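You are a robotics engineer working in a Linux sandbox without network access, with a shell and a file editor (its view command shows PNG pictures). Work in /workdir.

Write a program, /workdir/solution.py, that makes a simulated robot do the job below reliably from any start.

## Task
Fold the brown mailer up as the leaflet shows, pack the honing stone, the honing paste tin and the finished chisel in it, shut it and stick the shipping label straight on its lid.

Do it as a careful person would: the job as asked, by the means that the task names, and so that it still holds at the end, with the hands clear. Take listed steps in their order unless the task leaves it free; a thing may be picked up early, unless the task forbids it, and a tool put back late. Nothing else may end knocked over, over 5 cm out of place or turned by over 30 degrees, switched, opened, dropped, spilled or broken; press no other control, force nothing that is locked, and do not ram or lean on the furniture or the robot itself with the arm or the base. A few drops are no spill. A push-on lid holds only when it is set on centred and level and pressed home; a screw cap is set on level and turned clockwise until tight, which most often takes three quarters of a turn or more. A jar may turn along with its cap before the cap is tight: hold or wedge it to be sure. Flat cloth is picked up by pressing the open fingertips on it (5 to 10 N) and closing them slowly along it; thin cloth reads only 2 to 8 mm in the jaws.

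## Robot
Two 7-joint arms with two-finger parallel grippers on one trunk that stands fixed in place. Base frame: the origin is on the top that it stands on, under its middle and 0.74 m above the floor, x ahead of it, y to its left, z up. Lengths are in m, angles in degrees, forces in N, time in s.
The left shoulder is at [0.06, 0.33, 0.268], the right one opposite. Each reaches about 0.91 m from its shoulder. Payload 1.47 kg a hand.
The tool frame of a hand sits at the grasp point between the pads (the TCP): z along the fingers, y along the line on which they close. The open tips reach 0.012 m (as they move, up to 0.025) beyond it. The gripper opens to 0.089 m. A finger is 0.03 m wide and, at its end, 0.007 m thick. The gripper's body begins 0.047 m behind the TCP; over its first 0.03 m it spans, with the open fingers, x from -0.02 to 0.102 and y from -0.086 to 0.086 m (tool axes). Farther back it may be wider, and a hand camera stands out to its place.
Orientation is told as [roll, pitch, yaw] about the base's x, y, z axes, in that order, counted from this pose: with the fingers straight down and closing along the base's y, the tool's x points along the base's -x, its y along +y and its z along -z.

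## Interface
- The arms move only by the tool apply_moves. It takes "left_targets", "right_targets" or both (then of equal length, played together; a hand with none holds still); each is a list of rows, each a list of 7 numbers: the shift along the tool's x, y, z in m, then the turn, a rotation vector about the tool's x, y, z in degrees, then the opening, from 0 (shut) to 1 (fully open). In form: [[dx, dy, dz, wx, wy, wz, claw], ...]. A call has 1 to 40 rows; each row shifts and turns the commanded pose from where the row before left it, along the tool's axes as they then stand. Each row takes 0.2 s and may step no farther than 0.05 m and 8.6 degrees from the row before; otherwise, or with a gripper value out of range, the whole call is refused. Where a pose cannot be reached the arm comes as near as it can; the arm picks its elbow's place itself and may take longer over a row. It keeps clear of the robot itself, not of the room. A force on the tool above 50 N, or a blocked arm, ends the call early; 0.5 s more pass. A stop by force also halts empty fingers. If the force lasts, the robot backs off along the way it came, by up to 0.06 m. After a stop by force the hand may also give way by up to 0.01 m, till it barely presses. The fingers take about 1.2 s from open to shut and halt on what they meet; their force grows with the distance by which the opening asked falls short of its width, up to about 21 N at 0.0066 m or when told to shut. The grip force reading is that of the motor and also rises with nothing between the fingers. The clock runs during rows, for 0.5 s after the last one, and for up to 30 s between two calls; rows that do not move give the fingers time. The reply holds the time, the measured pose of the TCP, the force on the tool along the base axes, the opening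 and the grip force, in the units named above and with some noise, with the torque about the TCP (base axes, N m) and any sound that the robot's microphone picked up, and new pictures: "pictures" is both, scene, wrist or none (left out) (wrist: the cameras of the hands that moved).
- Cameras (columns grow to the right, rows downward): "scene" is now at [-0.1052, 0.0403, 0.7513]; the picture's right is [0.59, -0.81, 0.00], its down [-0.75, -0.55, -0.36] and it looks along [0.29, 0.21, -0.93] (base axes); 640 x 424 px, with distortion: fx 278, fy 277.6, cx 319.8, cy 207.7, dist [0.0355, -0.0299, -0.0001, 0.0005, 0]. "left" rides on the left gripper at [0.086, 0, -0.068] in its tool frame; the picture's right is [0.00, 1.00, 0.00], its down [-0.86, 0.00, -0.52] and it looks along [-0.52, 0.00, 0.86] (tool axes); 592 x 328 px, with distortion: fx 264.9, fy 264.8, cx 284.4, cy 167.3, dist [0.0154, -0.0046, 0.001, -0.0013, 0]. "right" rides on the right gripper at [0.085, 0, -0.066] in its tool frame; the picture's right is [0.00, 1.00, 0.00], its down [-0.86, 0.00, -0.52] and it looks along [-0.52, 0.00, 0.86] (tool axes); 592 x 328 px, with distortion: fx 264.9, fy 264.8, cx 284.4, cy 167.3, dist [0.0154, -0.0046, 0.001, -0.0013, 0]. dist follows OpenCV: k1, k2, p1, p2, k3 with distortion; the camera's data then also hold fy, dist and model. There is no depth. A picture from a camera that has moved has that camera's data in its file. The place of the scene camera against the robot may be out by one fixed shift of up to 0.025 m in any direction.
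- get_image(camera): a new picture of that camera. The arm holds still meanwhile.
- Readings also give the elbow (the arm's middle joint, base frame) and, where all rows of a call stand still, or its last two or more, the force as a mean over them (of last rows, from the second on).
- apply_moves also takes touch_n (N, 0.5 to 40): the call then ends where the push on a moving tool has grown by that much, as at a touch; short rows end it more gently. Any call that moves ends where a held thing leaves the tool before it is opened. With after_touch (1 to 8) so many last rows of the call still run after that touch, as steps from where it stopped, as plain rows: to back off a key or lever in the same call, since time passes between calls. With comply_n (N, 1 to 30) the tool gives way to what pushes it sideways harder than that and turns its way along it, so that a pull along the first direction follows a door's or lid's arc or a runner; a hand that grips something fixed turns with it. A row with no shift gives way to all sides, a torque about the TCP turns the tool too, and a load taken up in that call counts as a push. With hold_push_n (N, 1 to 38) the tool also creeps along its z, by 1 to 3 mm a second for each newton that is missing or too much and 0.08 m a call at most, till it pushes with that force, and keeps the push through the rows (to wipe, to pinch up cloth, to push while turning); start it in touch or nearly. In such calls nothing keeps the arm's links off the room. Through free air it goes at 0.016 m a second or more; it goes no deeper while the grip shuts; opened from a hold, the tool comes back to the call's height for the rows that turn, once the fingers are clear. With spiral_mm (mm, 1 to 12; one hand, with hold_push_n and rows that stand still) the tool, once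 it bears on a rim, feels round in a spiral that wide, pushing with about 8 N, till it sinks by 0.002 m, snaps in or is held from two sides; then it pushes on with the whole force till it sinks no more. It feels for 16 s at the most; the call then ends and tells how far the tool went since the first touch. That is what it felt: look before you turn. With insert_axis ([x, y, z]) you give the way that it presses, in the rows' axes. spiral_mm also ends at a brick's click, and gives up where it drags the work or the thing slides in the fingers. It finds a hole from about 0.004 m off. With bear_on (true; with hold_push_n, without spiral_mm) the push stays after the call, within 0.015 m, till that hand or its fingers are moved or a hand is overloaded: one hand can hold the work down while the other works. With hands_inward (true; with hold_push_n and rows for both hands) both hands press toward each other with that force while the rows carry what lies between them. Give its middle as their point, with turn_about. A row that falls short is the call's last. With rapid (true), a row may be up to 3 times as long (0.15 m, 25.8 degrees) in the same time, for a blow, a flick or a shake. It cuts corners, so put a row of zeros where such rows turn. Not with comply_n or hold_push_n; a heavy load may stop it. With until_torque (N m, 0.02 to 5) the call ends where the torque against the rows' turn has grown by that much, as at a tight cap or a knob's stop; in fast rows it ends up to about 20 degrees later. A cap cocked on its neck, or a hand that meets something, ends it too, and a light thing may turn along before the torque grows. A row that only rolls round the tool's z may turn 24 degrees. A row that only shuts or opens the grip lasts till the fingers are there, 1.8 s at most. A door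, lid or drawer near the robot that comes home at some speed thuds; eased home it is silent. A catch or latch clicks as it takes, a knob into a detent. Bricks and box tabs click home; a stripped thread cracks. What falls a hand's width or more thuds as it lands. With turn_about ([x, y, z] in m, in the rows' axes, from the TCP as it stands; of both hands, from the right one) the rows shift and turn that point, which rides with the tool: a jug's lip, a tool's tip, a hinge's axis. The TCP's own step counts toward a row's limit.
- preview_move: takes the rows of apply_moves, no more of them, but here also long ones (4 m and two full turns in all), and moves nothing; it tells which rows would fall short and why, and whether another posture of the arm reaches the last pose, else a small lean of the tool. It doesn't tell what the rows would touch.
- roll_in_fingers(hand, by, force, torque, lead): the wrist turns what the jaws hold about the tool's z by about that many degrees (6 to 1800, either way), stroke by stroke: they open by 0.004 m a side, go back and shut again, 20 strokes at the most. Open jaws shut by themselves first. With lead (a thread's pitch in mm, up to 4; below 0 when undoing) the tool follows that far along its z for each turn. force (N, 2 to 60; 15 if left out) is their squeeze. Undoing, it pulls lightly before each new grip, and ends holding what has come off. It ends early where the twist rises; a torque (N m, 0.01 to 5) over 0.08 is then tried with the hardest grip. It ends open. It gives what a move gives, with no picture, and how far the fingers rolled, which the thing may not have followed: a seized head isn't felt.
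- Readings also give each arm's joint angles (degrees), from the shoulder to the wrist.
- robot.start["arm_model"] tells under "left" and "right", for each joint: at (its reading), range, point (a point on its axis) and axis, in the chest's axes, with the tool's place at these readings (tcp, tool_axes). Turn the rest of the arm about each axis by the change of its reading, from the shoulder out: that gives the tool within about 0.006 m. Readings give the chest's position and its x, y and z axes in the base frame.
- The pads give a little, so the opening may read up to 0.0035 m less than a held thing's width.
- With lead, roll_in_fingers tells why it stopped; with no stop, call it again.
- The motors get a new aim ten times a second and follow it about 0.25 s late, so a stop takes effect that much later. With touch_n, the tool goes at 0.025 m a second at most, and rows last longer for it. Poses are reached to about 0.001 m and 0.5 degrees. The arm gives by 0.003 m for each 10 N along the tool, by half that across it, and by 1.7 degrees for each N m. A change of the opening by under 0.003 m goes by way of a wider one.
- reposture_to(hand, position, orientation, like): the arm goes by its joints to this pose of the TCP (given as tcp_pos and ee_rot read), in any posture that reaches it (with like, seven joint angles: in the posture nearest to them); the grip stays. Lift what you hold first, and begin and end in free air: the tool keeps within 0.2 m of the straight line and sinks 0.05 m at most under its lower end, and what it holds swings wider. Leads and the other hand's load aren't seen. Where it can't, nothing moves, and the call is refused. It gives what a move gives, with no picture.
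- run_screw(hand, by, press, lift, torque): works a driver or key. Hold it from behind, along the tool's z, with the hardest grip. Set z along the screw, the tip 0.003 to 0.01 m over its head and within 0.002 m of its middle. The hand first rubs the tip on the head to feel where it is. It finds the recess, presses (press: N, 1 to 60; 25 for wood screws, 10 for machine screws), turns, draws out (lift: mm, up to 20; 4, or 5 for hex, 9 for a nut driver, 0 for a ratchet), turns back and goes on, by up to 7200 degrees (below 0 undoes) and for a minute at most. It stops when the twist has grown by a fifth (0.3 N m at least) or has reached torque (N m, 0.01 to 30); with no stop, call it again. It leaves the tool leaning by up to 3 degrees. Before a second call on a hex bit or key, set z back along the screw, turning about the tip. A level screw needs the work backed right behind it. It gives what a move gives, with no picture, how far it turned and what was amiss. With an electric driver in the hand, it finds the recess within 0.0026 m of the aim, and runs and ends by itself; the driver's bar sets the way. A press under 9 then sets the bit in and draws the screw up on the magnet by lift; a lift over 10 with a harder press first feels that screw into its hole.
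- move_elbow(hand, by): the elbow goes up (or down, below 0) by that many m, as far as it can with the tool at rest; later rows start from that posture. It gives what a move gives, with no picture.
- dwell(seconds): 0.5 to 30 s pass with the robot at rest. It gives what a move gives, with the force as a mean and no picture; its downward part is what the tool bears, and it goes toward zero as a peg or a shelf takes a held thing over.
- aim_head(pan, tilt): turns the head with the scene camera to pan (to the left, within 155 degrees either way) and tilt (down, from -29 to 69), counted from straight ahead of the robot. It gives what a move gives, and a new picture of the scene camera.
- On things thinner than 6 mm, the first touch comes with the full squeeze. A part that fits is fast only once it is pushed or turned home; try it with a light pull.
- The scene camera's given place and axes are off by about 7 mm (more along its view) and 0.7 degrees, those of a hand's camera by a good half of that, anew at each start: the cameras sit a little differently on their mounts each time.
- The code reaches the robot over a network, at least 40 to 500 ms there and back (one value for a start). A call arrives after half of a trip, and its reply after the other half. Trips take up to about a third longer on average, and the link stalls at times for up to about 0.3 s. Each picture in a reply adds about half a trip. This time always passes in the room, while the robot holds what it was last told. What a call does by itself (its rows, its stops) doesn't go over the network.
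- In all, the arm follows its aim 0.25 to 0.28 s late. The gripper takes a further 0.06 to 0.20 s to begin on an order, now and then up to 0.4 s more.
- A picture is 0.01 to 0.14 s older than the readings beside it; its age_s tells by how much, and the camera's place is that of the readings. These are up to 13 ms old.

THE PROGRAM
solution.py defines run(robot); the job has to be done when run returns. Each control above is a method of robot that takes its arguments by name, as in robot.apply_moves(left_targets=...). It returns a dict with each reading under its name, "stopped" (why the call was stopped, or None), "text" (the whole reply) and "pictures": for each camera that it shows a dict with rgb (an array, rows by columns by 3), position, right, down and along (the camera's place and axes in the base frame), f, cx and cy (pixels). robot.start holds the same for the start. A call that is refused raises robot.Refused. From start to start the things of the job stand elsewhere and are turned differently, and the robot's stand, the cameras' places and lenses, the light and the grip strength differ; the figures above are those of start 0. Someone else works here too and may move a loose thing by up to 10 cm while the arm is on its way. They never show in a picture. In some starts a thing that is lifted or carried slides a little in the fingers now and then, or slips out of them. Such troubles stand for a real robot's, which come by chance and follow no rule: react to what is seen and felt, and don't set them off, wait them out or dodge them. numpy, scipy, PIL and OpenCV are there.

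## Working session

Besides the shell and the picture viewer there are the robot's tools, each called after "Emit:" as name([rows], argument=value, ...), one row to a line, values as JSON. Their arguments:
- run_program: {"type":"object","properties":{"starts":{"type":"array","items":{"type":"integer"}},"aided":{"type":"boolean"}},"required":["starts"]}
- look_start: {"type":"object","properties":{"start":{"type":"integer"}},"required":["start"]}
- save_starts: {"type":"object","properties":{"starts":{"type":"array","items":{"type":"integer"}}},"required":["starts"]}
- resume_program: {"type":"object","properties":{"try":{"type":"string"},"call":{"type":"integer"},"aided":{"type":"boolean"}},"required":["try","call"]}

Start 0 reads:
time_s: 0.0
left_tcp_pos: [0.3885, 0.2515, 0.3454]
left_ee_rot: [0.0, 0.0, 0.0]
left_wrist_force: [0.4, -0.5, -0.1]
left_ft_torque: [0.0, 0.03, 0.02]
left_gripper_width: 0.0887
left_grip_force: 0.1
left_joint angles: [59.6, -34.5, -33.1, 122.7, -18.0, 87.3, -147.7]
left_elbow: [0.0193, 0.4555, 0.5364]
right_tcp_pos: [0.5022, -0.0672, 0.27]
right_ee_rot: [0.0, 0.0, 0.0]
right_wrist_force: [-0.5, 0.5, 0.5]
right_ft_torque: [-0.03, 0.0, 0.03]
right_gripper_width: 0.0889
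right_grip_force: 0.1
right_joint angles: [7.2, 8.0, 25.3, 101.3, -3.6, 71.6, -146.7]
right_elbow: [0.1436, -0.2962, 0.5514]
chest position: [-0.0001, -0.0001, 0.268]
chest axes: [[1.0, -0.0002, 0.0], [0.0002, 1.0, 0.0], [0.0, 0.0, 1.0]]
head pan, tilt: [36.4, 68.8]
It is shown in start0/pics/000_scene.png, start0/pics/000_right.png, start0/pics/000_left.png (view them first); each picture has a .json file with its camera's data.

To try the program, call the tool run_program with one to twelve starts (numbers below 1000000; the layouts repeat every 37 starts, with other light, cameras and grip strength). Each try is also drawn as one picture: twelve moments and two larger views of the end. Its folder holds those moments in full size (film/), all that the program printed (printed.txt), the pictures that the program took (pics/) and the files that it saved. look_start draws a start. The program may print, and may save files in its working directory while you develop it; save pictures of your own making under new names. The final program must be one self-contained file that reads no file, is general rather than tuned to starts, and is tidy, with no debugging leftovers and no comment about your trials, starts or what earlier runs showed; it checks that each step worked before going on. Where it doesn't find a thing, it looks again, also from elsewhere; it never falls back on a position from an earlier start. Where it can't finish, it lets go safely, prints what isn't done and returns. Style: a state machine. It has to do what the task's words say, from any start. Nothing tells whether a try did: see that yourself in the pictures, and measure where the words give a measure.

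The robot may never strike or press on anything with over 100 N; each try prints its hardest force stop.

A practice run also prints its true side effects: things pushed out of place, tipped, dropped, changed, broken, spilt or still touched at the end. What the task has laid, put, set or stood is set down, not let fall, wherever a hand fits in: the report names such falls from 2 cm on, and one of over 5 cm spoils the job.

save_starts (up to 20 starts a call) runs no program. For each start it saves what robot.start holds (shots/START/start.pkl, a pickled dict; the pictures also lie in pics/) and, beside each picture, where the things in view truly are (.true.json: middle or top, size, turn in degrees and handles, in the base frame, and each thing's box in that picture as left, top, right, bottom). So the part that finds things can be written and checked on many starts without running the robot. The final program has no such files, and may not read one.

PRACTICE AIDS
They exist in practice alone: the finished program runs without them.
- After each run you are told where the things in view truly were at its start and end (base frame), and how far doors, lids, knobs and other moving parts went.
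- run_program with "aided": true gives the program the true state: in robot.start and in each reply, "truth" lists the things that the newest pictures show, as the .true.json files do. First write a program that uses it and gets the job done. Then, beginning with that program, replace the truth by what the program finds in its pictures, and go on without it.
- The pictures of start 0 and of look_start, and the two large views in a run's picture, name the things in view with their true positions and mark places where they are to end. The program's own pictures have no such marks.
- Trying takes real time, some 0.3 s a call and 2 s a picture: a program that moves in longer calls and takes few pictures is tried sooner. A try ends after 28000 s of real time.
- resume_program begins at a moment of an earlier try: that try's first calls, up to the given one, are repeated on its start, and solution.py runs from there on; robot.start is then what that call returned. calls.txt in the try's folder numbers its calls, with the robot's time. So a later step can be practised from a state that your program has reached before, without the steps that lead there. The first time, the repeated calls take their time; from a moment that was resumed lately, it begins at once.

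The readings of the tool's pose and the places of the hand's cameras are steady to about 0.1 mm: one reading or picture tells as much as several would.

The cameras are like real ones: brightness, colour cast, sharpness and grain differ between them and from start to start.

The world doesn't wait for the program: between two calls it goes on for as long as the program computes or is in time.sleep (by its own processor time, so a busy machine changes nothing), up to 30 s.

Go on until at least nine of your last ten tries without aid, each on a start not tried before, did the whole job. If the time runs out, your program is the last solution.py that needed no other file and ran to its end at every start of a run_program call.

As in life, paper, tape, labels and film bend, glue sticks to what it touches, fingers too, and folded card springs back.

```bash
cd /workdir; ls -laR . | head -50; cat start0/pics/*.json; nproc; free -g; python3 -V; pip list 2>/dev/null
```

```text
.:
total 16
drwxr-xr-x  4 agent agent 4096 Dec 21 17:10 .
drwxr-xr-x 22 root  root  4096 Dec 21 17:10 ..
drwxr-xr-x  2 agent agent 4096 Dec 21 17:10 pics
drwxr-xr-x  3 agent agent 4096 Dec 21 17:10 start0

./pics:
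total 8
drwxr-xr-x 2 agent agent 4096 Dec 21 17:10 .
drwxr-xr-x 4 agent agent 4096 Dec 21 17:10 ..

./start0:
total 12
drwxr-xr-x 3 agent agent 4096 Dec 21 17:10 .
drwxr-xr-x 4 agent agent 4096 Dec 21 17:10 ..
drwxr-xr-x 2 agent agent 4096 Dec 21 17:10 pics

./start0/pics:
total 864
drwxr-xr-x 2 agent agent   4096 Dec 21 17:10 .
drwxr-xr-x 3 agent agent   4096 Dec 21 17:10 ..
-rw-r--r-- 1 agent agent    274 Jan  1  1970 000_left.json
-rw-r--r-- 1 agent agent 241929 Jan  1  1970 000_left.png
-rw-r--r-- 1 agent agent    276 Jan  1  1970 000_right.json
-rw-r--r-- 1 agent agent 205390 Jan  1  1970 000_right.png
-rw-r--r-- 1 agent agent    277 Jan  1  1970 000_scene.json
-rw-r--r-- 1 agent agent 406839 Jan  1  1970 000_scene.png
{"position": [0.302, 0.2524, 0.4131], "right": [0.0009, 1.0, -0.0003], "down": [0.8565, -0.0007, 0.5162], "along": [0.5162, -0.0007, -0.8565], "f": 264.9, "cx": 284.4, "cy": 167.3, "fy": 264.8, "dist": [0.0154, -0.0046, 0.001, -0.0013, 0], "model": "radial", "age_s": 0.039}{"position": [0.4168, -0.0671, 0.3351], "right": [0.0005, 1.0, -0.0003], "down": [0.8564, -0.0003, 0.5164], "along": [0.5164, -0.0006, -0.8564], "f": 264.9, "cx": 284.4, "cy": 167.3, "fy": 264.8, "dist": [0.0154, -0.0046, 0.001, -0.0013, 0], "model": "radial", "age_s": 0.057}{"position": [-0.1052, 0.0403, 0.7513], "right": [0.5928, -0.8053, 0.0], "down": [-0.7506, -0.5525, -0.3624], "along": [0.2918, 0.2148, -0.932], "f": 278.0, "cx": 319.8, "cy": 207.7, "fy": 277.6, "dist": [0.0355, -0.0299, -0.0001, 0.0005, 0], "model": "radial", "age_s": 0.025}2
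               total        used        free      shared  buff/cache   available
Mem:               3           0           3           0           0           3
Swap:              0           0           0
Python 3.13.15
```

View /workdir/start0/pics/000_scene.png

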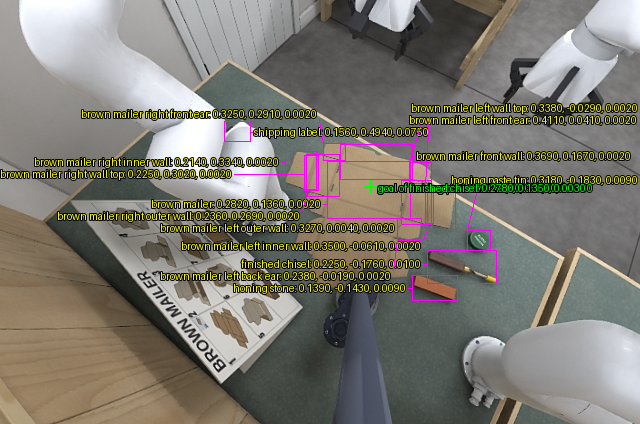

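View /workdir/start0/pics/000_right.png

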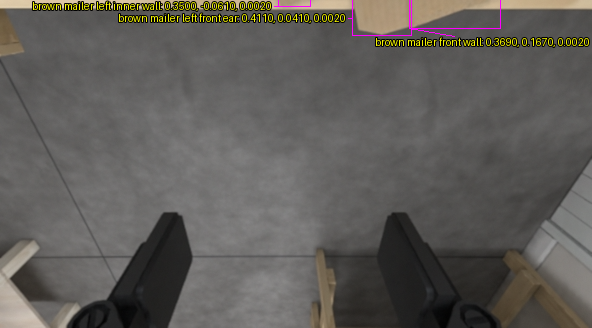

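View /workdir/start0/pics/000_left.png

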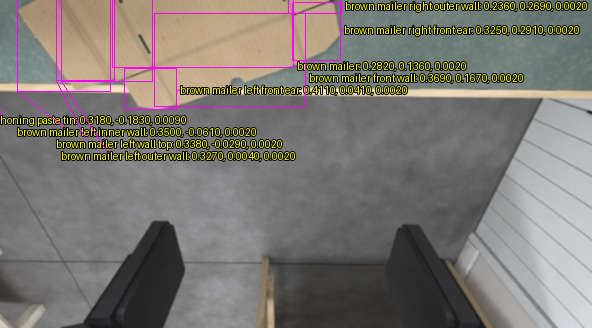

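Emit:
save_starts(starts=[0,1,2,3,4,5,6,7,8,9,10,11,12,13,14,15,16,17,18,19])

```text
shots/0: start.pkl, pics/000_scene.true.json, pics/000_right.true.json, pics/000_left.true.json
shots/1: start.pkl, pics/000_scene.true.json, pics/000_right.true.json, pics/000_left.true.json
shots/2: start.pkl, pics/000_scene.true.json, pics/000_right.true.json, pics/000_left.true.json
shots/3: start.pkl, pics/000_scene.true.json, pics/000_right.true.json, pics/000_left.true.json
shots/4: start.pkl, pics/000_scene.true.json, pics/000_right.true.json, pics/000_left.true.json
shots/5: start.pkl, pics/000_scene.true.json, pics/000_right.true.json, pics/000_left.true.json
shots/6: start.pkl, pics/000_scene.true.json, pics/000_right.true.json, pics/000_left.true.json
shots/7: start.pkl, pics/000_scene.true.json, pics/000_right.true.json, pics/000_left.true.json
shots/8: start.pkl, pics/000_scene.true.json, pics/000_right.true.json, pics/000_left.true.json
shots/9: start.pkl, pics/000_scene.true.json, pics/000_right.true.json, pics/000_left.true.json
shots/10: start.pkl, pics/000_scene.true.json, pics/000_right.true.json, pics/000_left.true.json
shots/11: start.pkl, pics/000_scene.true.json, pics/000_right.true.json, pics/000_left.true.json
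shots/12: start.pkl, pics/000_scene.true.json, pics/000_right.true.json, pics/000_left.true.json
shots/13: start.pkl, pics/000_scene.true.json, pics/000_right.true.json, pics/000_left.true.json
shots/14: start.pkl, pics/000_scene.true.json, pics/000_right.true.json, pics/000_left.true.json
shots/15: start.pkl, pics/000_scene.true.json, pics/000_right.true.json, pics/000_left.true.json
shots/16: start.pkl, pics/000_scene.true.json, pics/000_right.true.json, pics/000_left.true.json
shots/17: start.pkl, pics/000_scene.true.json, pics/000_right.true.json, pics/000_left.true.json
shots/18: start.pkl, pics/000_scene.true.json, pics/000_right.true.json, pics/000_left.true.json
shots/19: start.pkl, pics/000_scene.true.json, pics/000_right.true.json, pics/000_left.true.json
```

Emit:
save_starts(starts=[20,21,22,23,24,25,26,27,28,29,30,31,32,33,34,35,36])

```text
shots/20: start.pkl, pics/000_scene.true.json, pics/000_right.true.json, pics/000_left.true.json
shots/21: start.pkl, pics/000_scene.true.json, pics/000_right.true.json, pics/000_left.true.json
shots/22: start.pkl, pics/000_scene.true.json, pics/000_right.true.json, pics/000_left.true.json
shots/23: start.pkl, pics/000_scene.true.json, pics/000_right.true.json, pics/000_left.true.json
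shots/24: start.pkl, pics/000_scene.true.json, pics/000_right.true.json, pics/000_left.true.json
shots/25: start.pkl, pics/000_scene.true.json, pics/000_right.true.json, pics/000_left.true.json
shots/26: start.pkl, pics/000_scene.true.json, pics/000_right.true.json, pics/000_left.true.json
shots/27: start.pkl, pics/000_scene.true.json, pics/000_right.true.json, pics/000_left.true.json
shots/28: start.pkl, pics/000_scene.true.json, pics/000_right.true.json, pics/000_left.true.json
shots/29: start.pkl, pics/000_scene.true.json, pics/000_right.true.json, pics/000_left.true.json
shots/30: start.pkl, pics/000_scene.true.json, pics/000_right.true.json, pics/000_left.true.json
shots/31: start.pkl, pics/000_scene.true.json, pics/000_right.true.json, pics/000_left.true.json
shots/32: start.pkl, pics/000_scene.true.json, pics/000_right.true.json, pics/000_left.true.json
shots/33: start.pkl, pics/000_scene.true.json, pics/000_right.true.json, pics/000_left.true.json
shots/34: start.pkl, pics/000_scene.true.json, pics/000_right.true.json, pics/000_left.true.json
shots/35: start.pkl, pics/000_scene.true.json, pics/000_right.true.json, pics/000_left.true.json
shots/36: start.pkl, pics/000_scene.true.json, pics/000_right.true.json, pics/000_left.true.json
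```

```bash
cd /workdir; ls -R shots/0; cat shots/0/pics/000_scene.true.json; python3 -c "
import pickle
d=pickle.load(open('shots/0/start.pkl','rb'))
for k,v in d.items():
    if k=='pictures':
        for c,p in v.items(): print(c,{a:(b if a!='rgb' else b.shape) for a,b in p.items()})
    else: print(k,repr(v))
"; python3 -c "import cv2,scipy,numpy,PIL;print(cv2.__version__,scipy.__version__,numpy.__version__,PIL.__version__)"; python3 -c "import matplotlib"; python3 -c "import mujoco"; which gcc g++
```

```text
shots/0:
pics
start.pkl

shots/0/pics:
000_left.json
000_left.png
000_left.true.json
000_right.json
000_right.png
000_right.true.json
000_scene.json
000_scene.png
000_scene.true.json
{"time_s": 0.0, "things": [{"name": "brown mailer", "centre": [0.282, 0.136, 0.002], "size": [0.216, 0.123, 0.003], "yaw": 109.0, "tilt": 0, "foot_top_z": [0.0, 0.003], "box": [327, 161, 410, 218]}, {"name": "honing stone", "centre": [0.139, -0.143, 0.009], "size": [0.1, 0.028, 0.017], "yaw": 106.0, "tilt": 0, "foot_top_z": [0.0, 0.017], "box": [412, 275, 457, 300]}, {"name": "brown mailer inside", "top": [0.278, 0.135, 0.003], "size": [0.172, 0.096], "yaw": 109.0}, {"name": "honing paste tin", "centre": [0.318, -0.183, 0.009], "size": [0.051, 0.051, 0.018], "yaw": 69.0, "tilt": 0, "foot_top_z": [0.0, 0.018], "box": [467, 230, 490, 250]}, {"name": "finished chisel", "centre": [0.225, -0.176, 0.01], "size": [0.17, 0.024, 0.02], "yaw": -77.0, "tilt": 0, "foot_top_z": [0.0, 0.02], "box": [427, 250, 496, 283]}, {"name": "shipping label", "centre": [0.156, 0.494, 0.075], "size": [0.1, 0.1, 0.0], "yaw": 85.0, "tilt": 0, "foot_top_z": [0.074, 0.076], "box": [224, 121, 250, 141]}, {"name": "brown mailer left front ear", "centre": [0.411, 0.041, 0.002], "handles": [[0.415, 0.019, 0.002]],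 "moves": "turns", "axis": [-0.95, -0.32, 0.0], "pivot": [0.404, 0.068, 0.002], "now": -0.0, "shut_open": [90.0, 0.0], "box": [409, 162, 431, 183]}, {"name": "brown mailer left inner wall", "centre": [0.35, -0.061, 0.002], "handles": [[0.357, -0.083, 0.002]], "moves": "turns", "axis": [-0.95, -0.32, 0.0], "pivot": [0.339, -0.032, 0.002], "now": 0.0, "shut_open": [90.0, 0.0], "box": [427, 187, 455, 229]}, {"name": "brown mailer left wall top", "centre": [0.338, -0.029, 0.002], "moves": "turns", "axis": [-0.95, -0.32, 0.0], "pivot": [0.337, -0.026, 0.002], "now": 0.0, "shut_open": [90.0, 0.0], "box": [425, 186, 433, 223]}, {"name": "brown mailer left outer wall", "centre": [0.327, 0.004, 0.002], "moves": "turns", "axis": [-0.95, -0.32, 0.0], "pivot": [0.317, 0.034, 0.002], "now": 0.0, "shut_open": [90.0, 0.0], "box": [401, 180, 431, 224]}, {"name": "brown mailer right front ear", "centre": [0.325, 0.291, 0.002], "handles": [[0.314, 0.311, 0.002]], "moves": "turns", "axis": [0.95, 0.32, 0.0], "pivot": [0.336, 0.266, 0.002], "now": -0.0, "shut_open": [90.0, 0.0], "box": [323, 143, 345, 160]}, {"name": "brown mailer front wall", "centre": [0.369, 0.167, 0.002], "moves": "turns", "axis": [0.32, -0.95, 0.0], "pivot": [0.34, 0.156, 0.002], "now": 0.0, "shut_open": [90.0, 0.0], "box": [340, 144, 412, 179]}, {"name": "brown mailer right outer wall", "centre": [0.236, 0.269, 0.002], "moves": "turns", "axis": [0.95, 0.32, 0.0], "pivot": [0.246, 0.239, 0.002], "now": 0.0, "shut_open": [90.0, 0.0], "box": [306, 154, 339, 196]}, {"name": "brown mailer left back ear", "centre": [0.238, -0.019, 0.002], "handles": [[0.249, -0.038, 0.002]], "moves": "turns", "axis": [-0.95, -0.32, 0.0], "pivot": [0.227, 0.007, 0.002], "now": 0.0, "shut_open": [90.0, 0.0], "box": [397, 218, 421, 240]}, {"name":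 "brown mailer right wall top", "centre": [0.225, 0.302, 0.002], "moves": "turns", "axis": [0.95, 0.32, 0.0], "pivot": [0.226, 0.298, 0.002], "now": 0.0, "shut_open": [90.0, 0.0], "box": [304, 155, 318, 190]}, {"name": "brown mailer right inner wall", "centre": [0.214, 0.334, 0.002], "handles": [[0.206, 0.356, 0.002]], "moves": "turns", "axis": [0.95, 0.32, 0.0], "pivot": [0.224, 0.305, 0.002], "now": 0.0, "shut_open": [90.0, 0.0], "box": [285, 151, 316, 189]}]}stopped None
text 'time_s: 0.0\nleft_tcp_pos: [0.3885, 0.2515, 0.3454]\nleft_ee_rot: [0.0, 0.0, 0.0]\nleft_wrist_force: [0.4, -0.5, -0.1]\nleft_ft_torque: [0.0, 0.03, 0.02]\nleft_gripper_width: 0.0887\nleft_grip_force: 0.1\nleft_joint angles: [59.6, -34.5, -33.1, 122.7, -18.0, 87.3, -147.7]\nleft_elbow: [0.0193, 0.4555, 0.5364]\nright_tcp_pos: [0.5022, -0.0672, 0.27]\nright_ee_rot: [0.0, 0.0, 0.0]\nright_wrist_force: [-0.5, 0.5, 0.5]\nright_ft_torque: [-0.03, 0.0, 0.03]\nright_gripper_width: 0.0889\nright_grip_force: 0.1\nright_joint angles: [7.2, 8.0, 25.3, 101.3, -3.6, 71.6, -146.7]\nright_elbow: [0.1436, -0.2962, 0.5514]\nchest position: [-0.0001, -0.0001, 0.268]\nchest axes: [[1.0, -0.0002, 0.0], [0.0002, 1.0, 0.0], [0.0, 0.0, 1.0]]\nhead pan, tilt: [36.4, 68.8]'
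time_s 0.0
left_tcp_pos [0.3885, 0.2515, 0.3454]
left_ee_rot [0.0, 0.0, 0.0]
left_wrist_force [0.4, -0.5, -0.1]
left_ft_torque [0.0, 0.03, 0.02]
left_gripper_width 0.0887
left_grip_force 0.1
left_joint angles [59.6, -34.5, -33.1, 122.7, -18.0, 87.3, -147.7]
left_elbow [0.0193, 0.4555, 0.5364]
right_tcp_pos [0.5022, -0.0672, 0.27]
right_ee_rot [0.0, 0.0, 0.0]
right_wrist_force [-0.5, 0.5, 0.5]
right_ft_torque [-0.03, 0.0, 0.03]
right_gripper_width 0.0889
right_grip_force 0.1
right_joint angles [7.2, 8.0, 25.3, 101.3, -3.6, 71.6, -146.7]
right_elbow [0.1436, -0.2962, 0.5514]
chest position [-0.0001, -0.0001, 0.268]
chest axes [[1.0, -0.0002, 0.0], [0.0002, 1.0, 0.0], [0.0, 0.0, 1.0]]
head pan, tilt [36.4, 68.8]
scene {'position': array([-0.1052,  0.0403,  0.7513]), 'right': array([ 0.5928, -0.8053,  0.    ]), 'down': array([-0.7506, -0.5525, -0.3624]), 'along': array([ 0.2918,  0.2148, -0.932 ]), 'f': 278.0, 'cx': 319.8, 'cy': 207.7, 'fy': 277.6, 'dist': array([ 0.0355, -0.0299, -0.0001,  0.0005,  0.    ]), 'model': 'radial', 'age_s': 0.025, 'rgb': (424, 640, 3)}
right {'position': array([ 0.4168, -0.0671,  0.3351]), 'right': array([ 5.e-04,  1.e+00, -3.e-04]), 'down': array([ 8.564e-01, -3.000e-04,  5.164e-01]), 'along': array([ 5.164e-01, -6.000e-04, -8.564e-01]), 'f': 264.9, 'cx': 284.4, 'cy': 167.3, 'fy': 264.8, 'dist': array([ 0.0154, -0.0046,  0.001 , -0.0013,  0.    ]), 'model': 'radial', 'age_s': 0.057, 'rgb': (328, 592, 3)}
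left {'position': array([0.302 , 0.2524, 0.4131]), 'right': array([ 9.e-04,  1.e+00, -3.e-04]), 'down': array([ 8.565e-01, -7.000e-04,  5.162e-01]), 'along': array([ 5.162e-01, -7.000e-04, -8.565e-01]), 'f': 264.9, 'cx': 284.4, 'cy': 167.3, 'fy': 264.8, 'dist': array([ 0.0154, -0.0046,  0.001 , -0.0013,  0.    ]), 'model': 'radial', 'age_s': 0.039, 'rgb': (328, 592, 3)}
arm_model {'left': {'at': [59.64, -34.48, -33.09, 122.72, -18.02, 87.34, -147.75], 'range': [[-175.0, 175.0], [-116.0, 118.0], [-175.0, 175.0], [-3.0, 181.0], [-175.0, 175.0], [-95.0, 178.0], [-175.0, 175.0]], 'point': [[0.06, 0.33, 0.0], [0.06, 0.33, 0.0], [-0.0238, 0.4731, 0.2416], [0.0192, 0.4563, 0.2665], [0.3242, 0.2921, 0.3241], [0.3242, 0.2921, 0.3241], [0.3885, 0.2516, 0.2271]], 'axis': [[0.0, 0.0, -1.0], [0.8629, 0.5054, 0.0], [0.2861, -0.4885, -0.8243], [0.4954, 0.8118, -0.3091], [-0.8447, 0.5332, 0.0465], [0.5338, 0.8456, 0.0], [0.0001, 0.0, 1.0]], 'slides': [False, False, False, False, False, False, False], 'tcp': [0.3885, 0.2516, 0.0773], 'tool_axes': [[-1.0, 0.0002, 0.0001], [0.0002, 1.0, 0.0], [-0.0001, 0.0, -1.0]]}, 'right': {'at': [7.15, 7.95, 25.25, 101.25, -3.57, 71.57, -146.67], 'range': [[-175.0, 175.0], [-116.0, 118.0], [-175.0, 175.0], [-3.0, 181.0], [-175.0, 175.0], [-95.0, 178.0], [-175.0, 175.0]], 'point': [[0.06, -0.33, 0.0], [0.06, -0.33, 0.0], [0.1002, -0.325, 0.2902], [0.1441, -0.2969, 0.2837], [0.4387, -0.109, 0.2488], [0.4387, -0.109, 0.2488], [0.5022, -0.0672, 0.1518]], 'axis': [[0.0, 0.0, 1.0], [-0.1245, 0.9922, 0.0], [0.1372, 0.0172, 0.9904], [-0.5318, 0.8448, 0.059], [0.7928, 0.5212, -0.316], [-0.5493, 0.8356, -0.0001], [0.0002, 0.0, -1.0]], 'slides': [False, False, False, False, False, False, False], 'tcp': [0.5022, -0.0672, 0.002], 'tool_axes': [[-1.0, 0.0001, -0.0002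], [0.0001, 1.0, 0.0], [0.0002, 0.0, -1.0]]}}
4.12.0 1.16.1 2.3.5 12.3.0Traceback (most recent call last):
  File "<string>", line 1, in <module>
    import matplotlib
ModuleNotFoundError: No module named 'matplotlib'
which: no gcc in (/usr/local/sbin:/usr/local/bin:/usr/sbin:/usr/bin:/sbin:/bin)
which: no g++ in (/usr/local/sbin:/usr/local/bin:/usr/sbin:/usr/bin:/sbin:/bin)
```

```bash
cd /workdir; mkdir -p v tools; cat > tools/mont.py <<'E'
import sys,cv2,numpy as np
def mont(files,out,cols,scale=1.0,labels=None):
    ims=[]
    for i,f in enumerate(files):
        im=cv2.imread(f) if isinstance(f,str) else f
        if scale!=1: im=cv2.resize(im,None,fx=scale,fy=scale,interpolation=cv2.INTER_AREA if scale<1 else cv2.INTER_CUBIC)
        im=im.copy()
        lab=labels[i] if labels else ('/'.join(f.split('/')[-3:]) if isinstance(f,str) else str(i))
        cv2.putText(im,lab,(3,14),0,0.45,(0,0,0),3);cv2.putText(im,lab,(3,14),0,0.45,(0,255,255),1)
        ims.append(im)
    h=max(i.shape[0] for i in ims);w=max(i.shape[1] for i in ims)
    rows=(len(ims)+cols-1)//cols
    M=np.zeros((rows*h,cols*w,3),np.uint8)
    for k,i in enumerate(ims):
        M[k//cols*h:k//cols*h+i.shape[0],k%cols*w:k%cols*w+i.shape[1]]=i
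    cv2.imwrite(out,M)
if __name__=='__main__':
    mont(sys.argv[4:],sys.argv[1],int(sys.argv[2]),float(sys.argv[3]))
E
python3 tools/mont.py v/a.png 3 1 shots/{0,1,2,3,4,5,6,7,8}/pics/000_scene.png
```

```text
(no output)
```

View /workdir/v/a.png

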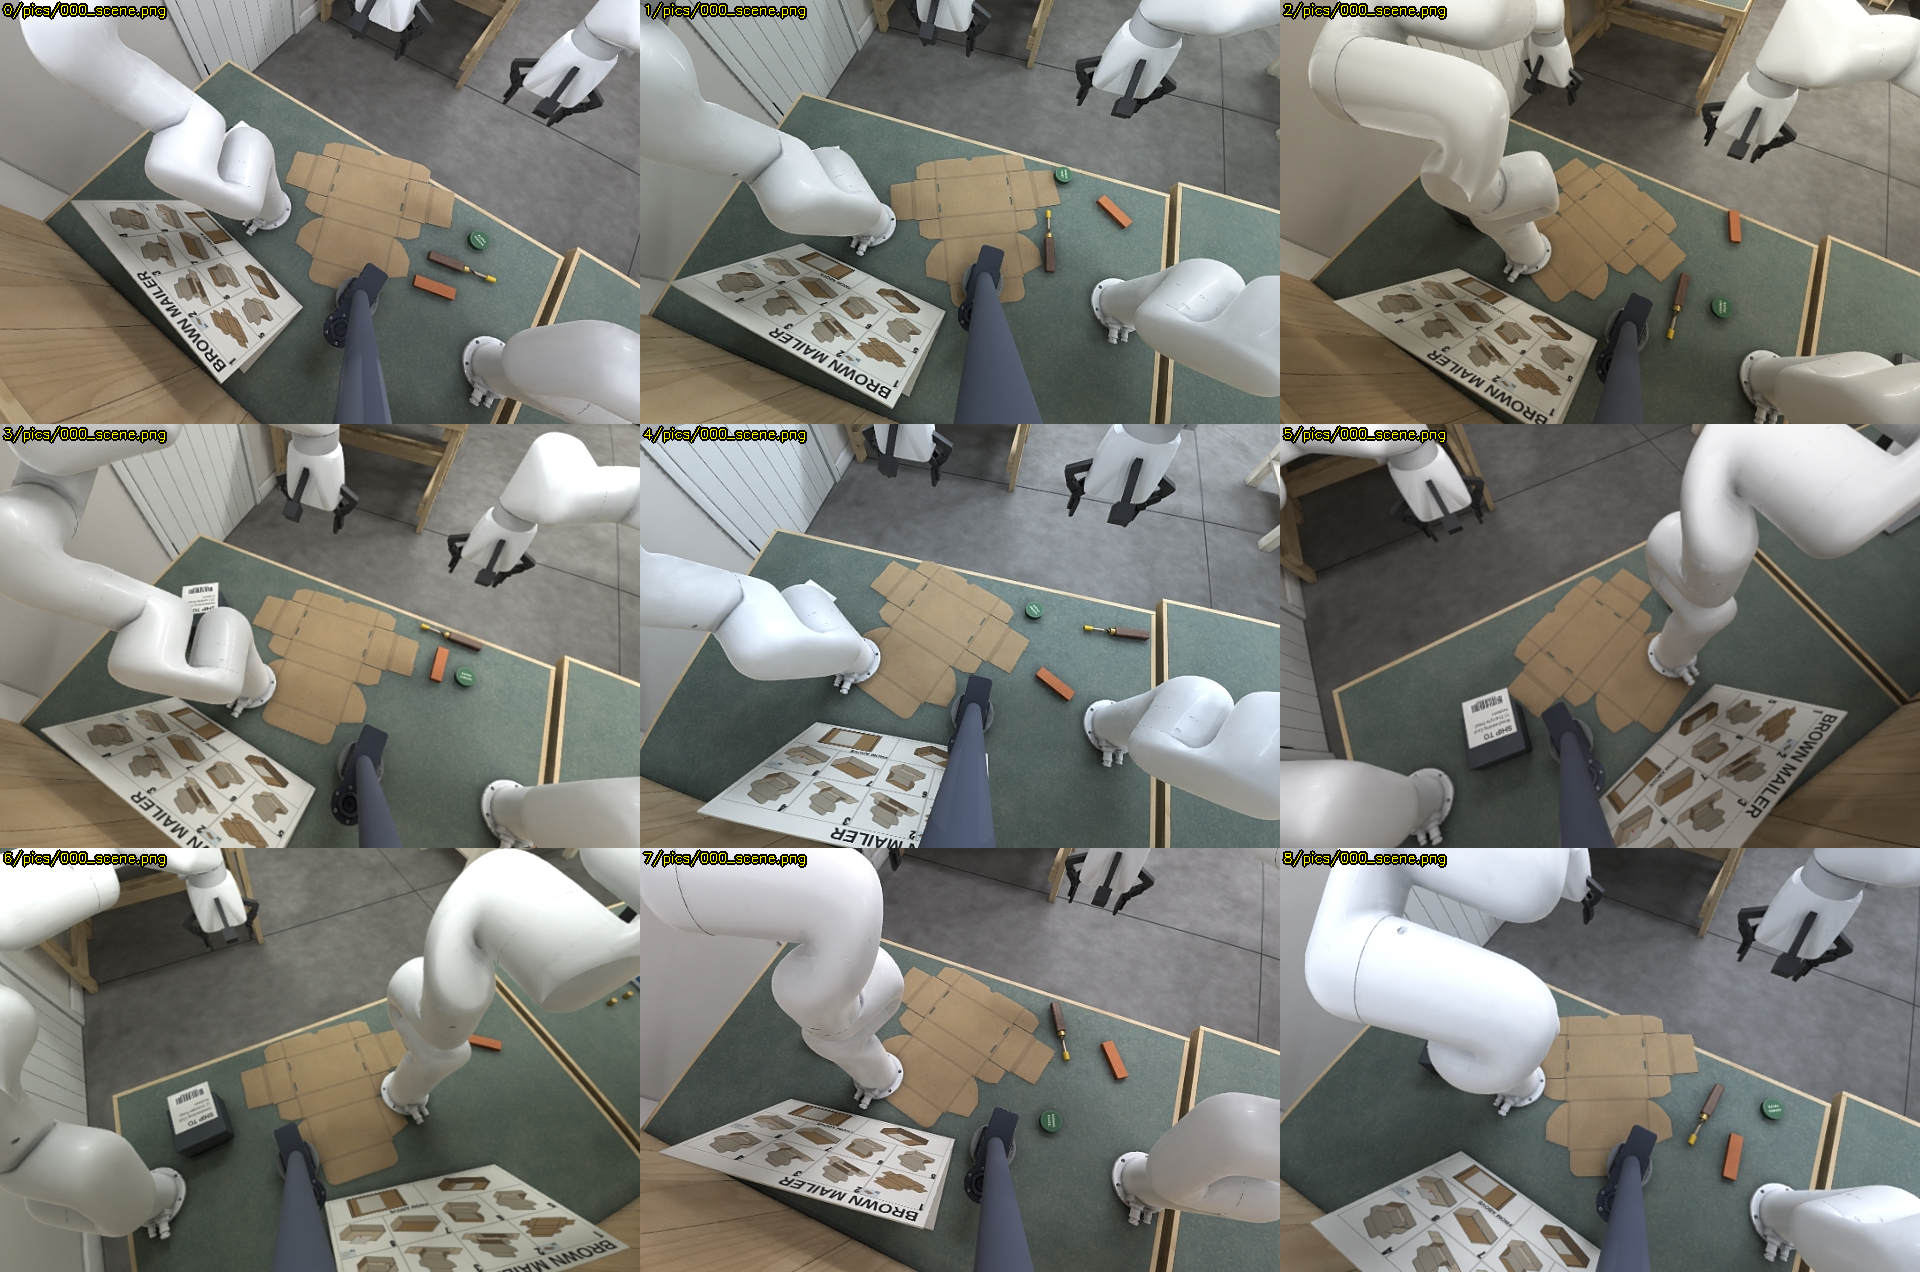

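```bash
cd /workdir; python3 tools/mont.py v/a.png 4 0.78 shots/{9..22}/pics/000_scene.png;  python3 tools/mont.py v/b.png 4 0.78 shots/{23..36}/pics/000_scene.png
python3 - <<'E'
import json,pickle
for s in range(37):
    th={}
    for c in ['scene','left','right']:
        for t in json.load(open(f'shots/{s}/pics/000_{c}.true.json'))['things']: th[t['name']]=t
    d=pickle.load(open(f'shots/{s}/start.pkl','rb'))
    o=f"{s:2d} "
    for n in ['brown mailer','shipping label','honing stone','honing paste tin','finished chisel']:
        t=th.get(n)
        o+=f"| {n[-6:]} "+(f"{t['centre'][0]:.3f} {t['centre'][1]:6.3f} {t['centre'][2]:.3f} y{t['yaw']:4.0f} " if t else '   ---   ')
    print(o, d['head pan, tilt'], d['arm_model']['left']['point'][0], d['arm_model']['right']['point'][0],d['chest position'])
    print('     ',[th[n]['size'] for n in ['brown mailer','shipping label','honing stone','honing paste tin','finished chisel'] if n in th], [n for n in th if not n.startswith('brown') and n not in ['shipping label','honing stone','honing paste tin','finished chisel']])
E
```

```text
 0 | mailer 0.282  0.136 0.002 y 109 |  label 0.156  0.494 0.075 y  85 |  stone 0.139 -0.143 0.009 y 106 | te tin 0.318 -0.183 0.009 y  69 | chisel 0.225 -0.176 0.010 y -77  [36.4, 68.8] [0.06, 0.33, 0.0] [0.06, -0.33, 0.0] [-0.0001, -0.0001, 0.268]
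      [[0.216, 0.123, 0.003], [0.1, 0.1, 0.0], [0.1, 0.028, 0.017], [0.051, 0.051, 0.018], [0.17, 0.024, 0.02]] []
 1 | mailer 0.235  0.093 0.002 y 115 |  label    ---   |  stone 0.304 -0.290 0.009 y-125 | te tin 0.372 -0.135 0.011 y-164 | chisel 0.166 -0.137 0.010 y  13  [18.3, 67.8] [0.06, 0.33, 0.0] [0.06, -0.33, 0.0] [-0.0, -0.0001, 0.2682]
      [[0.216, 0.123, 0.003], [0.1, 0.028, 0.017], [0.051, 0.051, 0.018], [0.17, 0.024, 0.02]] []
 2 | mailer 0.287  0.176 0.002 y  71 |  label    ---   |  stone 0.407 -0.160 0.009 y-162 | te tin 0.166 -0.189 0.009 y  15 | chisel 0.121 -0.090 0.010 y-174  [27.8, 60.7] [0.06, 0.33, 0.0] [0.06, -0.33, 0.0] [0.0001, 0.0002, 0.2679]
      [[0.216, 0.123, 0.003], [0.1, 0.028, 0.017], [0.051, 0.051, 0.018], [0.17, 0.024, 0.02]] []
 3 | mailer 0.298  0.200 0.002 y  95 |  label 0.198  0.573 0.075 y 125 |  stone 0.330 -0.101 0.009 y-177 | te tin 0.323 -0.171 0.009 y  98 | chisel 0.429 -0.107 0.010 y  90  [26.1, 60.5] [0.06, 0.33, 0.0] [0.06, -0.33, 0.0] [0.0, -0.0001, 0.2681]
      [[0.216, 0.123, 0.003], [0.1, 0.1, 0.0], [0.1, 0.028, 0.017], [0.051, 0.051, 0.018], [0.17, 0.024, 0.02]] []
 4 | mailer 0.258  0.138 0.002 y  71 |  label 0.161  0.479 0.075 y  69 |  stone 0.129 -0.186 0.009 y  63 | te tin 0.324 -0.103 0.009 y  48 | chisel 0.316 -0.329 0.010 y  97  [14.0, 67.1] [0.06, 0.33, 0.0] [0.06, -0.33, 0.0] [-0.0002, 0.0002, 0.268]
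      [[0.216, 0.123, 0.003], [0.1, 0.1, 0.0], [0.1, 0.028, 0.017], [0.051, 0.051, 0.018], [0.17, 0.024, 0.02]] []
 5 | mailer 0.226 -0.161 0.002 y 110 |  label 0.131  0.128 0.075 y  80 |  stone 0.206 -0.632 0.009 y-112 | te tin 0.342 -0.624 0.009 y 112 | chisel 0.246 -0.446 0.010 y -24  [-29.9, 65.8] [0.06, 0.33, 0.0] [0.06, -0.33, 0.0] [-0.0002, 0.0, 0.2681]
      [[0.216, 0.123, 0.003], [0.1, 0.1, 0.0], [0.1, 0.028, 0.017], [0.051, 0.051, 0.018], [0.17, 0.024, 0.02]] ['maple dowel', 'dowel rack']
 6 | mailer 0.213 -0.167 0.002 y  85 |  label 0.213  0.191 0.075 y  92 |  stone 0.105 -0.613 0.009 y  50 | te tin 0.304 -0.721 0.009 y 176 | chisel 0.177 -0.487 0.010 y  21  [-22.1, 63.6] [0.06, 0.33, 0.0] [0.06, -0.33, 0.0] [-0.0002, 0.0, 0.2681]
      [[0.216, 0.123, 0.003], [0.1, 0.1, 0.0], [0.1, 0.028, 0.017], [0.051, 0.051, 0.018], [0.17, 0.024, 0.02]] ['maple dowel']
 7 | mailer 0.294  0.174 0.002 y  77 |  label    ---   |  stone 0.323 -0.214 0.009 y  35 | te tin 0.111 -0.108 0.009 y-160 | chisel 0.354 -0.066 0.010 y-153  [22.2, 67.5] [0.06, 0.33, 0.0] [0.06, -0.33, 0.0] [0.0, -0.0001, 0.268]
      [[0.216, 0.123, 0.003], [0.1, 0.028, 0.017], [0.051, 0.051, 0.018], [0.17, 0.024, 0.02]] []
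 8 | mailer 0.231  0.170 0.002 y 118 |  label    ---   |  stone 0.130 -0.204 0.009 y   6 | te tin 0.280 -0.258 0.009 y 125 | chisel 0.196 -0.118 0.010 y 174  [26.6, 65.8] [0.06, 0.33, 0.0] [0.06, -0.33, 0.0] [0.0, -0.0, 0.2679]
      [[0.216, 0.123, 0.003], [0.1, 0.028, 0.017], [0.051, 0.051, 0.018], [0.17, 0.024, 0.02]] []
 9 | mailer 0.234  0.011 0.002 y  81 |  label 0.306  0.500 0.075 y 106 |  stone 0.199 -0.340 0.009 y-129 | te tin 0.371 -0.348 0.009 y 114 | chisel 0.317 -0.191 0.010 y-153  [5.1, 64.2] [0.06, 0.33, 0.0] [0.06, -0.33, 0.0] [-0.0002, -0.0, 0.2681]
      [[0.216, 0.123, 0.003], [0.1, 0.1, 0.0], [0.1, 0.028, 0.017], [0.051, 0.051, 0.018], [0.17, 0.024, 0.02]] []
10 | mailer 0.243  0.021 0.002 y 116 |  label 0.312  0.383 0.075 y  70 |  stone 0.327 -0.312 0.009 y -96 | te tin    ---   | chisel 0.403 -0.329 0.010 y  83  [3.1, 63.9] [0.06, 0.33, 0.0] [0.06, -0.33, 0.0] [-0.0, 0.0, 0.2682]
      [[0.216, 0.123, 0.003], [0.1, 0.1, 0.0], [0.1, 0.028, 0.017], [0.17, 0.024, 0.02]] []
11 | mailer 0.216  0.133 0.002 y  91 |  label 0.014  0.495 0.075 y 119 |  stone 0.268 -0.192 0.009 y  72 | te tin 0.230 -0.328 0.009 y-178 | chisel 0.059 -0.226 0.010 y 180  [19.3, 68.6] [0.06, 0.33, 0.0] [0.06, -0.33, 0.0] [0.0001, 0.0001, 0.2679]
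      [[0.216, 0.123, 0.003], [0.1, 0.1, 0.0], [0.1, 0.028, 0.017], [0.051, 0.051, 0.018], [0.17, 0.024, 0.02]] []
12 | mailer 0.270  0.108 0.002 y  91 |  label 0.258  0.521 0.075 y 118 |  stone 0.118 -0.136 0.009 y -94 | te tin 0.273 -0.350 0.009 y -53 | chisel 0.355 -0.150 0.010 y -85  [11.3, 66.8] [0.06, 0.33, 0.0] [0.06, -0.33, 0.0] [-0.0001, -0.0, 0.268]
      [[0.216, 0.123, 0.003], [0.1, 0.1, 0.0], [0.1, 0.028, 0.017], [0.051, 0.051, 0.018], [0.17, 0.024, 0.02]] []
13 | mailer 0.254 -0.261 0.002 y  53 |  label 0.182  0.086 0.075 y  77 |  stone 0.215 -0.671 0.009 y-165 | te tin 0.344 -0.461 0.009 y  -6 | chisel 0.208 -0.536 0.010 y 102  [-27.9, 64.6] [0.06, 0.33, 0.0] [0.06, -0.33, 0.0] [0.0, -0.0, 0.2681]
      [[0.216, 0.123, 0.003], [0.1, 0.1, 0.0], [0.1, 0.028, 0.017], [0.051, 0.051, 0.018], [0.17, 0.024, 0.02]] []
14 | mailer 0.263 -0.183 0.002 y  94 |  label 0.035  0.137 0.075 y  67 |  stone 0.176 -0.418 0.009 y 134 | te tin 0.203 -0.529 0.009 y  24 | chisel 0.326 -0.555 0.010 y -80  [-13.2, 70.0] [0.06, 0.33, 0.0] [0.06, -0.33, 0.0] [0.0, 0.0, 0.268]
      [[0.216, 0.123, 0.003], [0.1, 0.1, 0.0], [0.1, 0.028, 0.017], [0.051, 0.051, 0.018], [0.17, 0.024, 0.02]] ['maple dowel', 'dowel rack']
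15 | mailer 0.237  0.201 0.002 y  74 |  label 0.034  0.541 0.075 y 115 |  stone 0.031 -0.202 0.009 y -32 | te tin 0.273 -0.227 0.009 y  37 | chisel 0.193 -0.101 0.010 y  21  [26.2, 64.2] [0.06, 0.33, 0.0] [0.06, -0.33, 0.0] [-0.0002, 0.0001, 0.2682]
      [[0.216, 0.123, 0.003], [0.1, 0.1, 0.0], [0.1, 0.028, 0.017], [0.051, 0.051, 0.018], [0.17, 0.024, 0.02]] []
16 | mailer 0.249 -0.149 0.002 y  86 |  label 0.115  0.171 0.075 y 118 |  stone 0.156 -0.584 0.009 y  15 | te tin 0.318 -0.548 0.009 y   5 | chisel 0.296 -0.443 0.010 y 173  [-23.8, 67.9] [0.06, 0.33, 0.0] [0.06, -0.33, 0.0] [0.0001, 0.0, 0.268]
      [[0.216, 0.123, 0.003], [0.1, 0.1, 0.0], [0.1, 0.028, 0.017], [0.051, 0.051, 0.018], [0.17, 0.024, 0.02]] ['maple dowel']
17 | mailer 0.175  0.077 0.002 y  90 |  label 0.253  0.489 0.075 y  66 |  stone 0.254 -0.266 0.009 y-151 | te tin 0.240 -0.409 0.009 y-148 | chisel 0.207 -0.193 0.010 y-176  [11.6, 66.0] [0.06, 0.33, 0.0] [0.06, -0.33, 0.0] [-0.0001, -0.0001, 0.2682]
      [[0.216, 0.123, 0.003], [0.1, 0.1, 0.0], [0.1, 0.028, 0.017], [0.051, 0.051, 0.018], [0.17, 0.024, 0.02]] []
18 | mailer 0.225  0.058 0.002 y  71 |  label 0.029  0.513 0.075 y 114 |  stone 0.287 -0.202 0.009 y -75 | te tin 0.282 -0.325 0.009 y  95 | chisel 0.093 -0.174 0.010 y -20  [18.7, 70.8] [0.06, 0.33, 0.0] [0.06, -0.33, 0.0] [-0.0, -0.0001, 0.2679]
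      [[0.216, 0.123, 0.003], [0.1, 0.1, 0.0], [0.1, 0.028, 0.017], [0.051, 0.051, 0.018], [0.17, 0.024, 0.02]] []
19 | mailer 0.282 -0.250 0.002 y  87 |  label 0.210  0.183 0.075 y 121 |  stone 0.137 -0.692 0.009 y 142 | te tin 0.302 -0.718 0.009 y-114 | chisel 0.215 -0.505 0.010 y 156  [-25.5, 63.7] [0.06, 0.33, 0.0] [0.06, -0.33, 0.0] [-0.0, -0.0, 0.2681]
      [[0.216, 0.123, 0.003], [0.1, 0.1, 0.0], [0.1, 0.028, 0.017], [0.051, 0.051, 0.018], [0.17, 0.024, 0.02]] ['maple dowel', 'label feeder']
20 | mailer 0.268 -0.003 0.002 y  86 |  label 0.268  0.491 0.075 y 130 |  stone 0.172 -0.372 0.009 y  -8 | te tin 0.327 -0.415 0.009 y 118 | chisel 0.038 -0.178 0.010 y  62  [5.9, 63.3] [0.06, 0.33, 0.0] [0.06, -0.33, 0.0] [-0.0002, -0.0, 0.268]
      [[0.216, 0.123, 0.003], [0.1, 0.1, 0.0], [0.1, 0.028, 0.017], [0.051, 0.051, 0.018], [0.17, 0.024, 0.02]] ['maple dowel', 'dowel rack']
21 | mailer 0.244 -0.300 0.002 y  83 |  label 0.166  0.148 0.075 y  61 |  stone 0.119 -0.720 0.009 y -95 | te tin 0.283 -0.717 0.009 y -59 | chisel 0.016 -0.490 0.010 y 160  [-26.6, 66.0] [0.06, 0.33, 0.0] [0.06, -0.33, 0.0] [-0.0001, 0.0001, 0.2682]
      [[0.216, 0.123, 0.003], [0.1, 0.1, 0.0], [0.1, 0.028, 0.017], [0.051, 0.051, 0.018], [0.17, 0.024, 0.02]] ['maple dowel', 'label feeder']
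22 | mailer 0.233  0.156 0.002 y  73 |  label 0.077  0.533 0.075 y  68 |  stone 0.136 -0.147 0.009 y  33 | te tin 0.241 -0.151 0.009 y-179 | chisel 0.225 -0.288 0.010 y  86  [21.3, 62.0] [0.06, 0.33, 0.0] [0.06, -0.33, 0.0] [0.0003, 0.0, 0.268]
      [[0.216, 0.123, 0.003], [0.1, 0.1, 0.0], [0.1, 0.028, 0.017], [0.051, 0.051, 0.018], [0.17, 0.024, 0.02]] []
23 | mailer 0.291 -0.206 0.002 y 104 |  label 0.180  0.163 0.075 y  65 |  stone 0.375 -0.532 0.009 y 173 | te tin 0.386 -0.686 0.009 y-153 | chisel 0.182 -0.573 0.010 y-100  [-28.0, 63.7] [0.06, 0.33, 0.0] [0.06, -0.33, 0.0] [0.0, 0.0001, 0.2679]
      [[0.216, 0.123, 0.003], [0.1, 0.1, 0.0], [0.1, 0.028, 0.017], [0.051, 0.051, 0.018], [0.17, 0.024, 0.02]] ['maple dowel']
24 | mailer 0.269 -0.115 0.002 y  87 |  label 0.156  0.147 0.075 y  56 |  stone 0.231 -0.566 0.009 y 176 | te tin 0.366 -0.405 0.009 y 167 | chisel    ---    [-14.8, 65.3] [0.06, 0.33, 0.0] [0.06, -0.33, 0.0] [0.0002, -0.0001, 0.2679]
      [[0.216, 0.123, 0.003], [0.1, 0.1, 0.0], [0.1, 0.028, 0.017], [0.051, 0.051, 0.018]] []
25 | mailer 0.230 -0.133 0.002 y 100 |  label 0.235  0.240 0.075 y  71 |  stone 0.045 -0.576 0.009 y 164 | te tin 0.308 -0.552 0.009 y -30 | chisel 0.257 -0.409 0.010 y-160  [-20.4, 61.7] [0.06, 0.33, 0.0] [0.06, -0.33, 0.0] [0.0, 0.0, 0.268]
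      [[0.216, 0.123, 0.003], [0.1, 0.1, 0.0], [0.1, 0.028, 0.017], [0.051, 0.051, 0.018], [0.17, 0.024, 0.02]] ['maple dowel', 'dowel rack']
26 | mailer 0.213  0.115 0.002 y  98 |  label 0.150  0.555 0.075 y 111 |  stone 0.262 -0.186 0.009 y  57 | te tin 0.274 -0.064 0.012 y  23 | chisel 0.030 -0.206 0.010 y -34  [30.3, 68.8] [0.06, 0.33, 0.0] [0.06, -0.33, 0.0] [0.0001, 0.0, 0.2681]
      [[0.216, 0.123, 0.003], [0.1, 0.1, 0.0], [0.1, 0.028, 0.017], [0.051, 0.051, 0.018], [0.17, 0.024, 0.02]] []
27 | mailer 0.238  0.027 0.002 y  60 |  label 0.319  0.382 0.075 y  60 |  stone 0.307 -0.355 0.009 y  30 | te tin 0.345 -0.457 0.009 y-137 | chisel 0.214 -0.214 0.010 y-177  [-4.1, 63.5] [0.06, 0.33, 0.0] [0.06, -0.33, 0.0] [-0.0, 0.0001, 0.268]
      [[0.216, 0.123, 0.003], [0.1, 0.1, 0.0], [0.1, 0.028, 0.017], [0.051, 0.051, 0.018], [0.17, 0.024, 0.02]] []
28 | mailer 0.231  0.133 0.002 y  77 |  label 0.285  0.556 0.075 y 102 |  stone 0.227 -0.298 0.009 y 166 | te tin 0.231 -0.175 0.009 y  32 | chisel 0.117 -0.179 0.010 y-128  [16.6, 65.7] [0.06, 0.33, 0.0] [0.06, -0.33, 0.0] [0.0001, -0.0001, 0.2679]
      [[0.216, 0.123, 0.003], [0.1, 0.1, 0.0], [0.1, 0.028, 0.017], [0.051, 0.051, 0.018], [0.17, 0.024, 0.02]] ['label feeder']
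29 | mailer 0.263 -0.106 0.002 y  61 |  label 0.283  0.229 0.075 y  95 |  stone 0.317 -0.618 0.009 y 167 | te tin 0.120 -0.542 0.009 y-158 | chisel 0.255 -0.443 0.010 y-164  [-12.7, 63.8] [0.06, 0.33, 0.0] [0.06, -0.33, 0.0] [0.0001, 0.0001, 0.268]
      [[0.216, 0.123, 0.003], [0.1, 0.1, 0.0], [0.1, 0.028, 0.017], [0.051, 0.051, 0.018], [0.17, 0.024, 0.02]] ['maple dowel']
30 | mailer 0.206  0.042 0.002 y 108 |  label 0.249  0.400 0.075 y 104 |  stone 0.236 -0.288 0.009 y-164 | te tin 0.373 -0.147 0.009 y  -1 | chisel 0.238 -0.395 0.010 y-166  [5.8, 65.9] [0.06, 0.33, 0.0] [0.06, -0.33, 0.0] [-0.0002, -0.0001, 0.268]
      [[0.216, 0.123, 0.003], [0.1, 0.1, 0.0], [0.1, 0.028, 0.017], [0.051, 0.051, 0.018], [0.17, 0.024, 0.02]] []
31 | mailer 0.281  0.079 0.002 y 102 |  label 0.219  0.551 0.075 y 116 |  stone 0.296 -0.331 0.009 y -59 | te tin 0.348 -0.229 0.009 y-123 | chisel 0.187 -0.223 0.010 y-174  [17.0, 66.7] [0.06, 0.33, 0.0] [0.06, -0.33, 0.0] [-0.0001, 0.0001, 0.2681]
      [[0.216, 0.123, 0.003], [0.1, 0.1, 0.0], [0.1, 0.028, 0.017], [0.051, 0.051, 0.018], [0.17, 0.024, 0.02]] []
32 | mailer 0.201 -0.188 0.002 y  80 |  label 0.109  0.138 0.075 y  94 |  stone 0.267 -0.618 0.009 y -14 | te tin 0.163 -0.519 0.009 y  65 | chisel 0.086 -0.628 0.010 y  91  [-38.5, 66.3] [0.06, 0.33, 0.0] [0.06, -0.33, 0.0] [0.0001, -0.0, 0.268]
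      [[0.216, 0.123, 0.003], [0.1, 0.1, 0.0], [0.1, 0.028, 0.017], [0.051, 0.051, 0.018], [0.17, 0.024, 0.02]] ['maple dowel', 'dowel rack']
33 | mailer 0.321  0.116 0.002 y  90 |  label 0.162  0.565 0.075 y  71 |  stone 0.418 -0.334 0.009 y-102 | te tin 0.411 -0.218 0.009 y -25 | chisel 0.256 -0.209 0.010 y-154  [15.8, 65.4] [0.06, 0.33, 0.0] [0.06, -0.33, 0.0] [-0.0001, -0.0, 0.2681]
      [[0.216, 0.123, 0.003], [0.1, 0.1, 0.0], [0.1, 0.028, 0.017], [0.051, 0.051, 0.018], [0.17, 0.024, 0.02]] []
34 | mailer 0.226  0.204 0.002 y 120 |  label    ---   |  stone 0.162 -0.240 0.009 y  73 | te tin 0.344 -0.244 0.009 y 174 | chisel 0.163 -0.151 0.010 y 177  [16.8, 68.1] [0.06, 0.33, 0.0] [0.06, -0.33, 0.0] [0.0, 0.0001, 0.268]
      [[0.216, 0.123, 0.003], [0.1, 0.028, 0.017], [0.051, 0.051, 0.018], [0.17, 0.024, 0.02]] ['label feeder']
35 | mailer 0.250  0.040 0.002 y  93 |  label 0.285  0.388 0.075 y  76 |  stone 0.122 -0.199 0.009 y 148 | te tin 0.177 -0.296 0.009 y 143 | chisel 0.231 -0.425 0.010 y -38  [-4.1, 67.8] [0.06, 0.33, 0.0] [0.06, -0.33, 0.0] [-0.0, 0.0, 0.2679]
      [[0.216, 0.123, 0.003], [0.1, 0.1, 0.0], [0.1, 0.028, 0.017], [0.051, 0.051, 0.018], [0.17, 0.024, 0.02]] ['maple dowel', 'dowel rack']
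36 | mailer 0.250  0.219 0.002 y  98 |  label 0.079  0.496 0.075 y  51 |  stone 0.126 -0.239 0.009 y-173 | te tin 0.272 -0.244 0.009 y -44 | chisel 0.223 -0.117 0.010 y 161  [25.6, 70.1] [0.06, 0.33, 0.0] [0.06, -0.33, 0.0] [0.0001, -0.0001, 0.2681]
      [[0.216, 0.123, 0.003], [0.1, 0.1, 0.0], [0.1, 0.028, 0.017], [0.051, 0.051, 0.018], [0.17, 0.024, 0.02]] []
```

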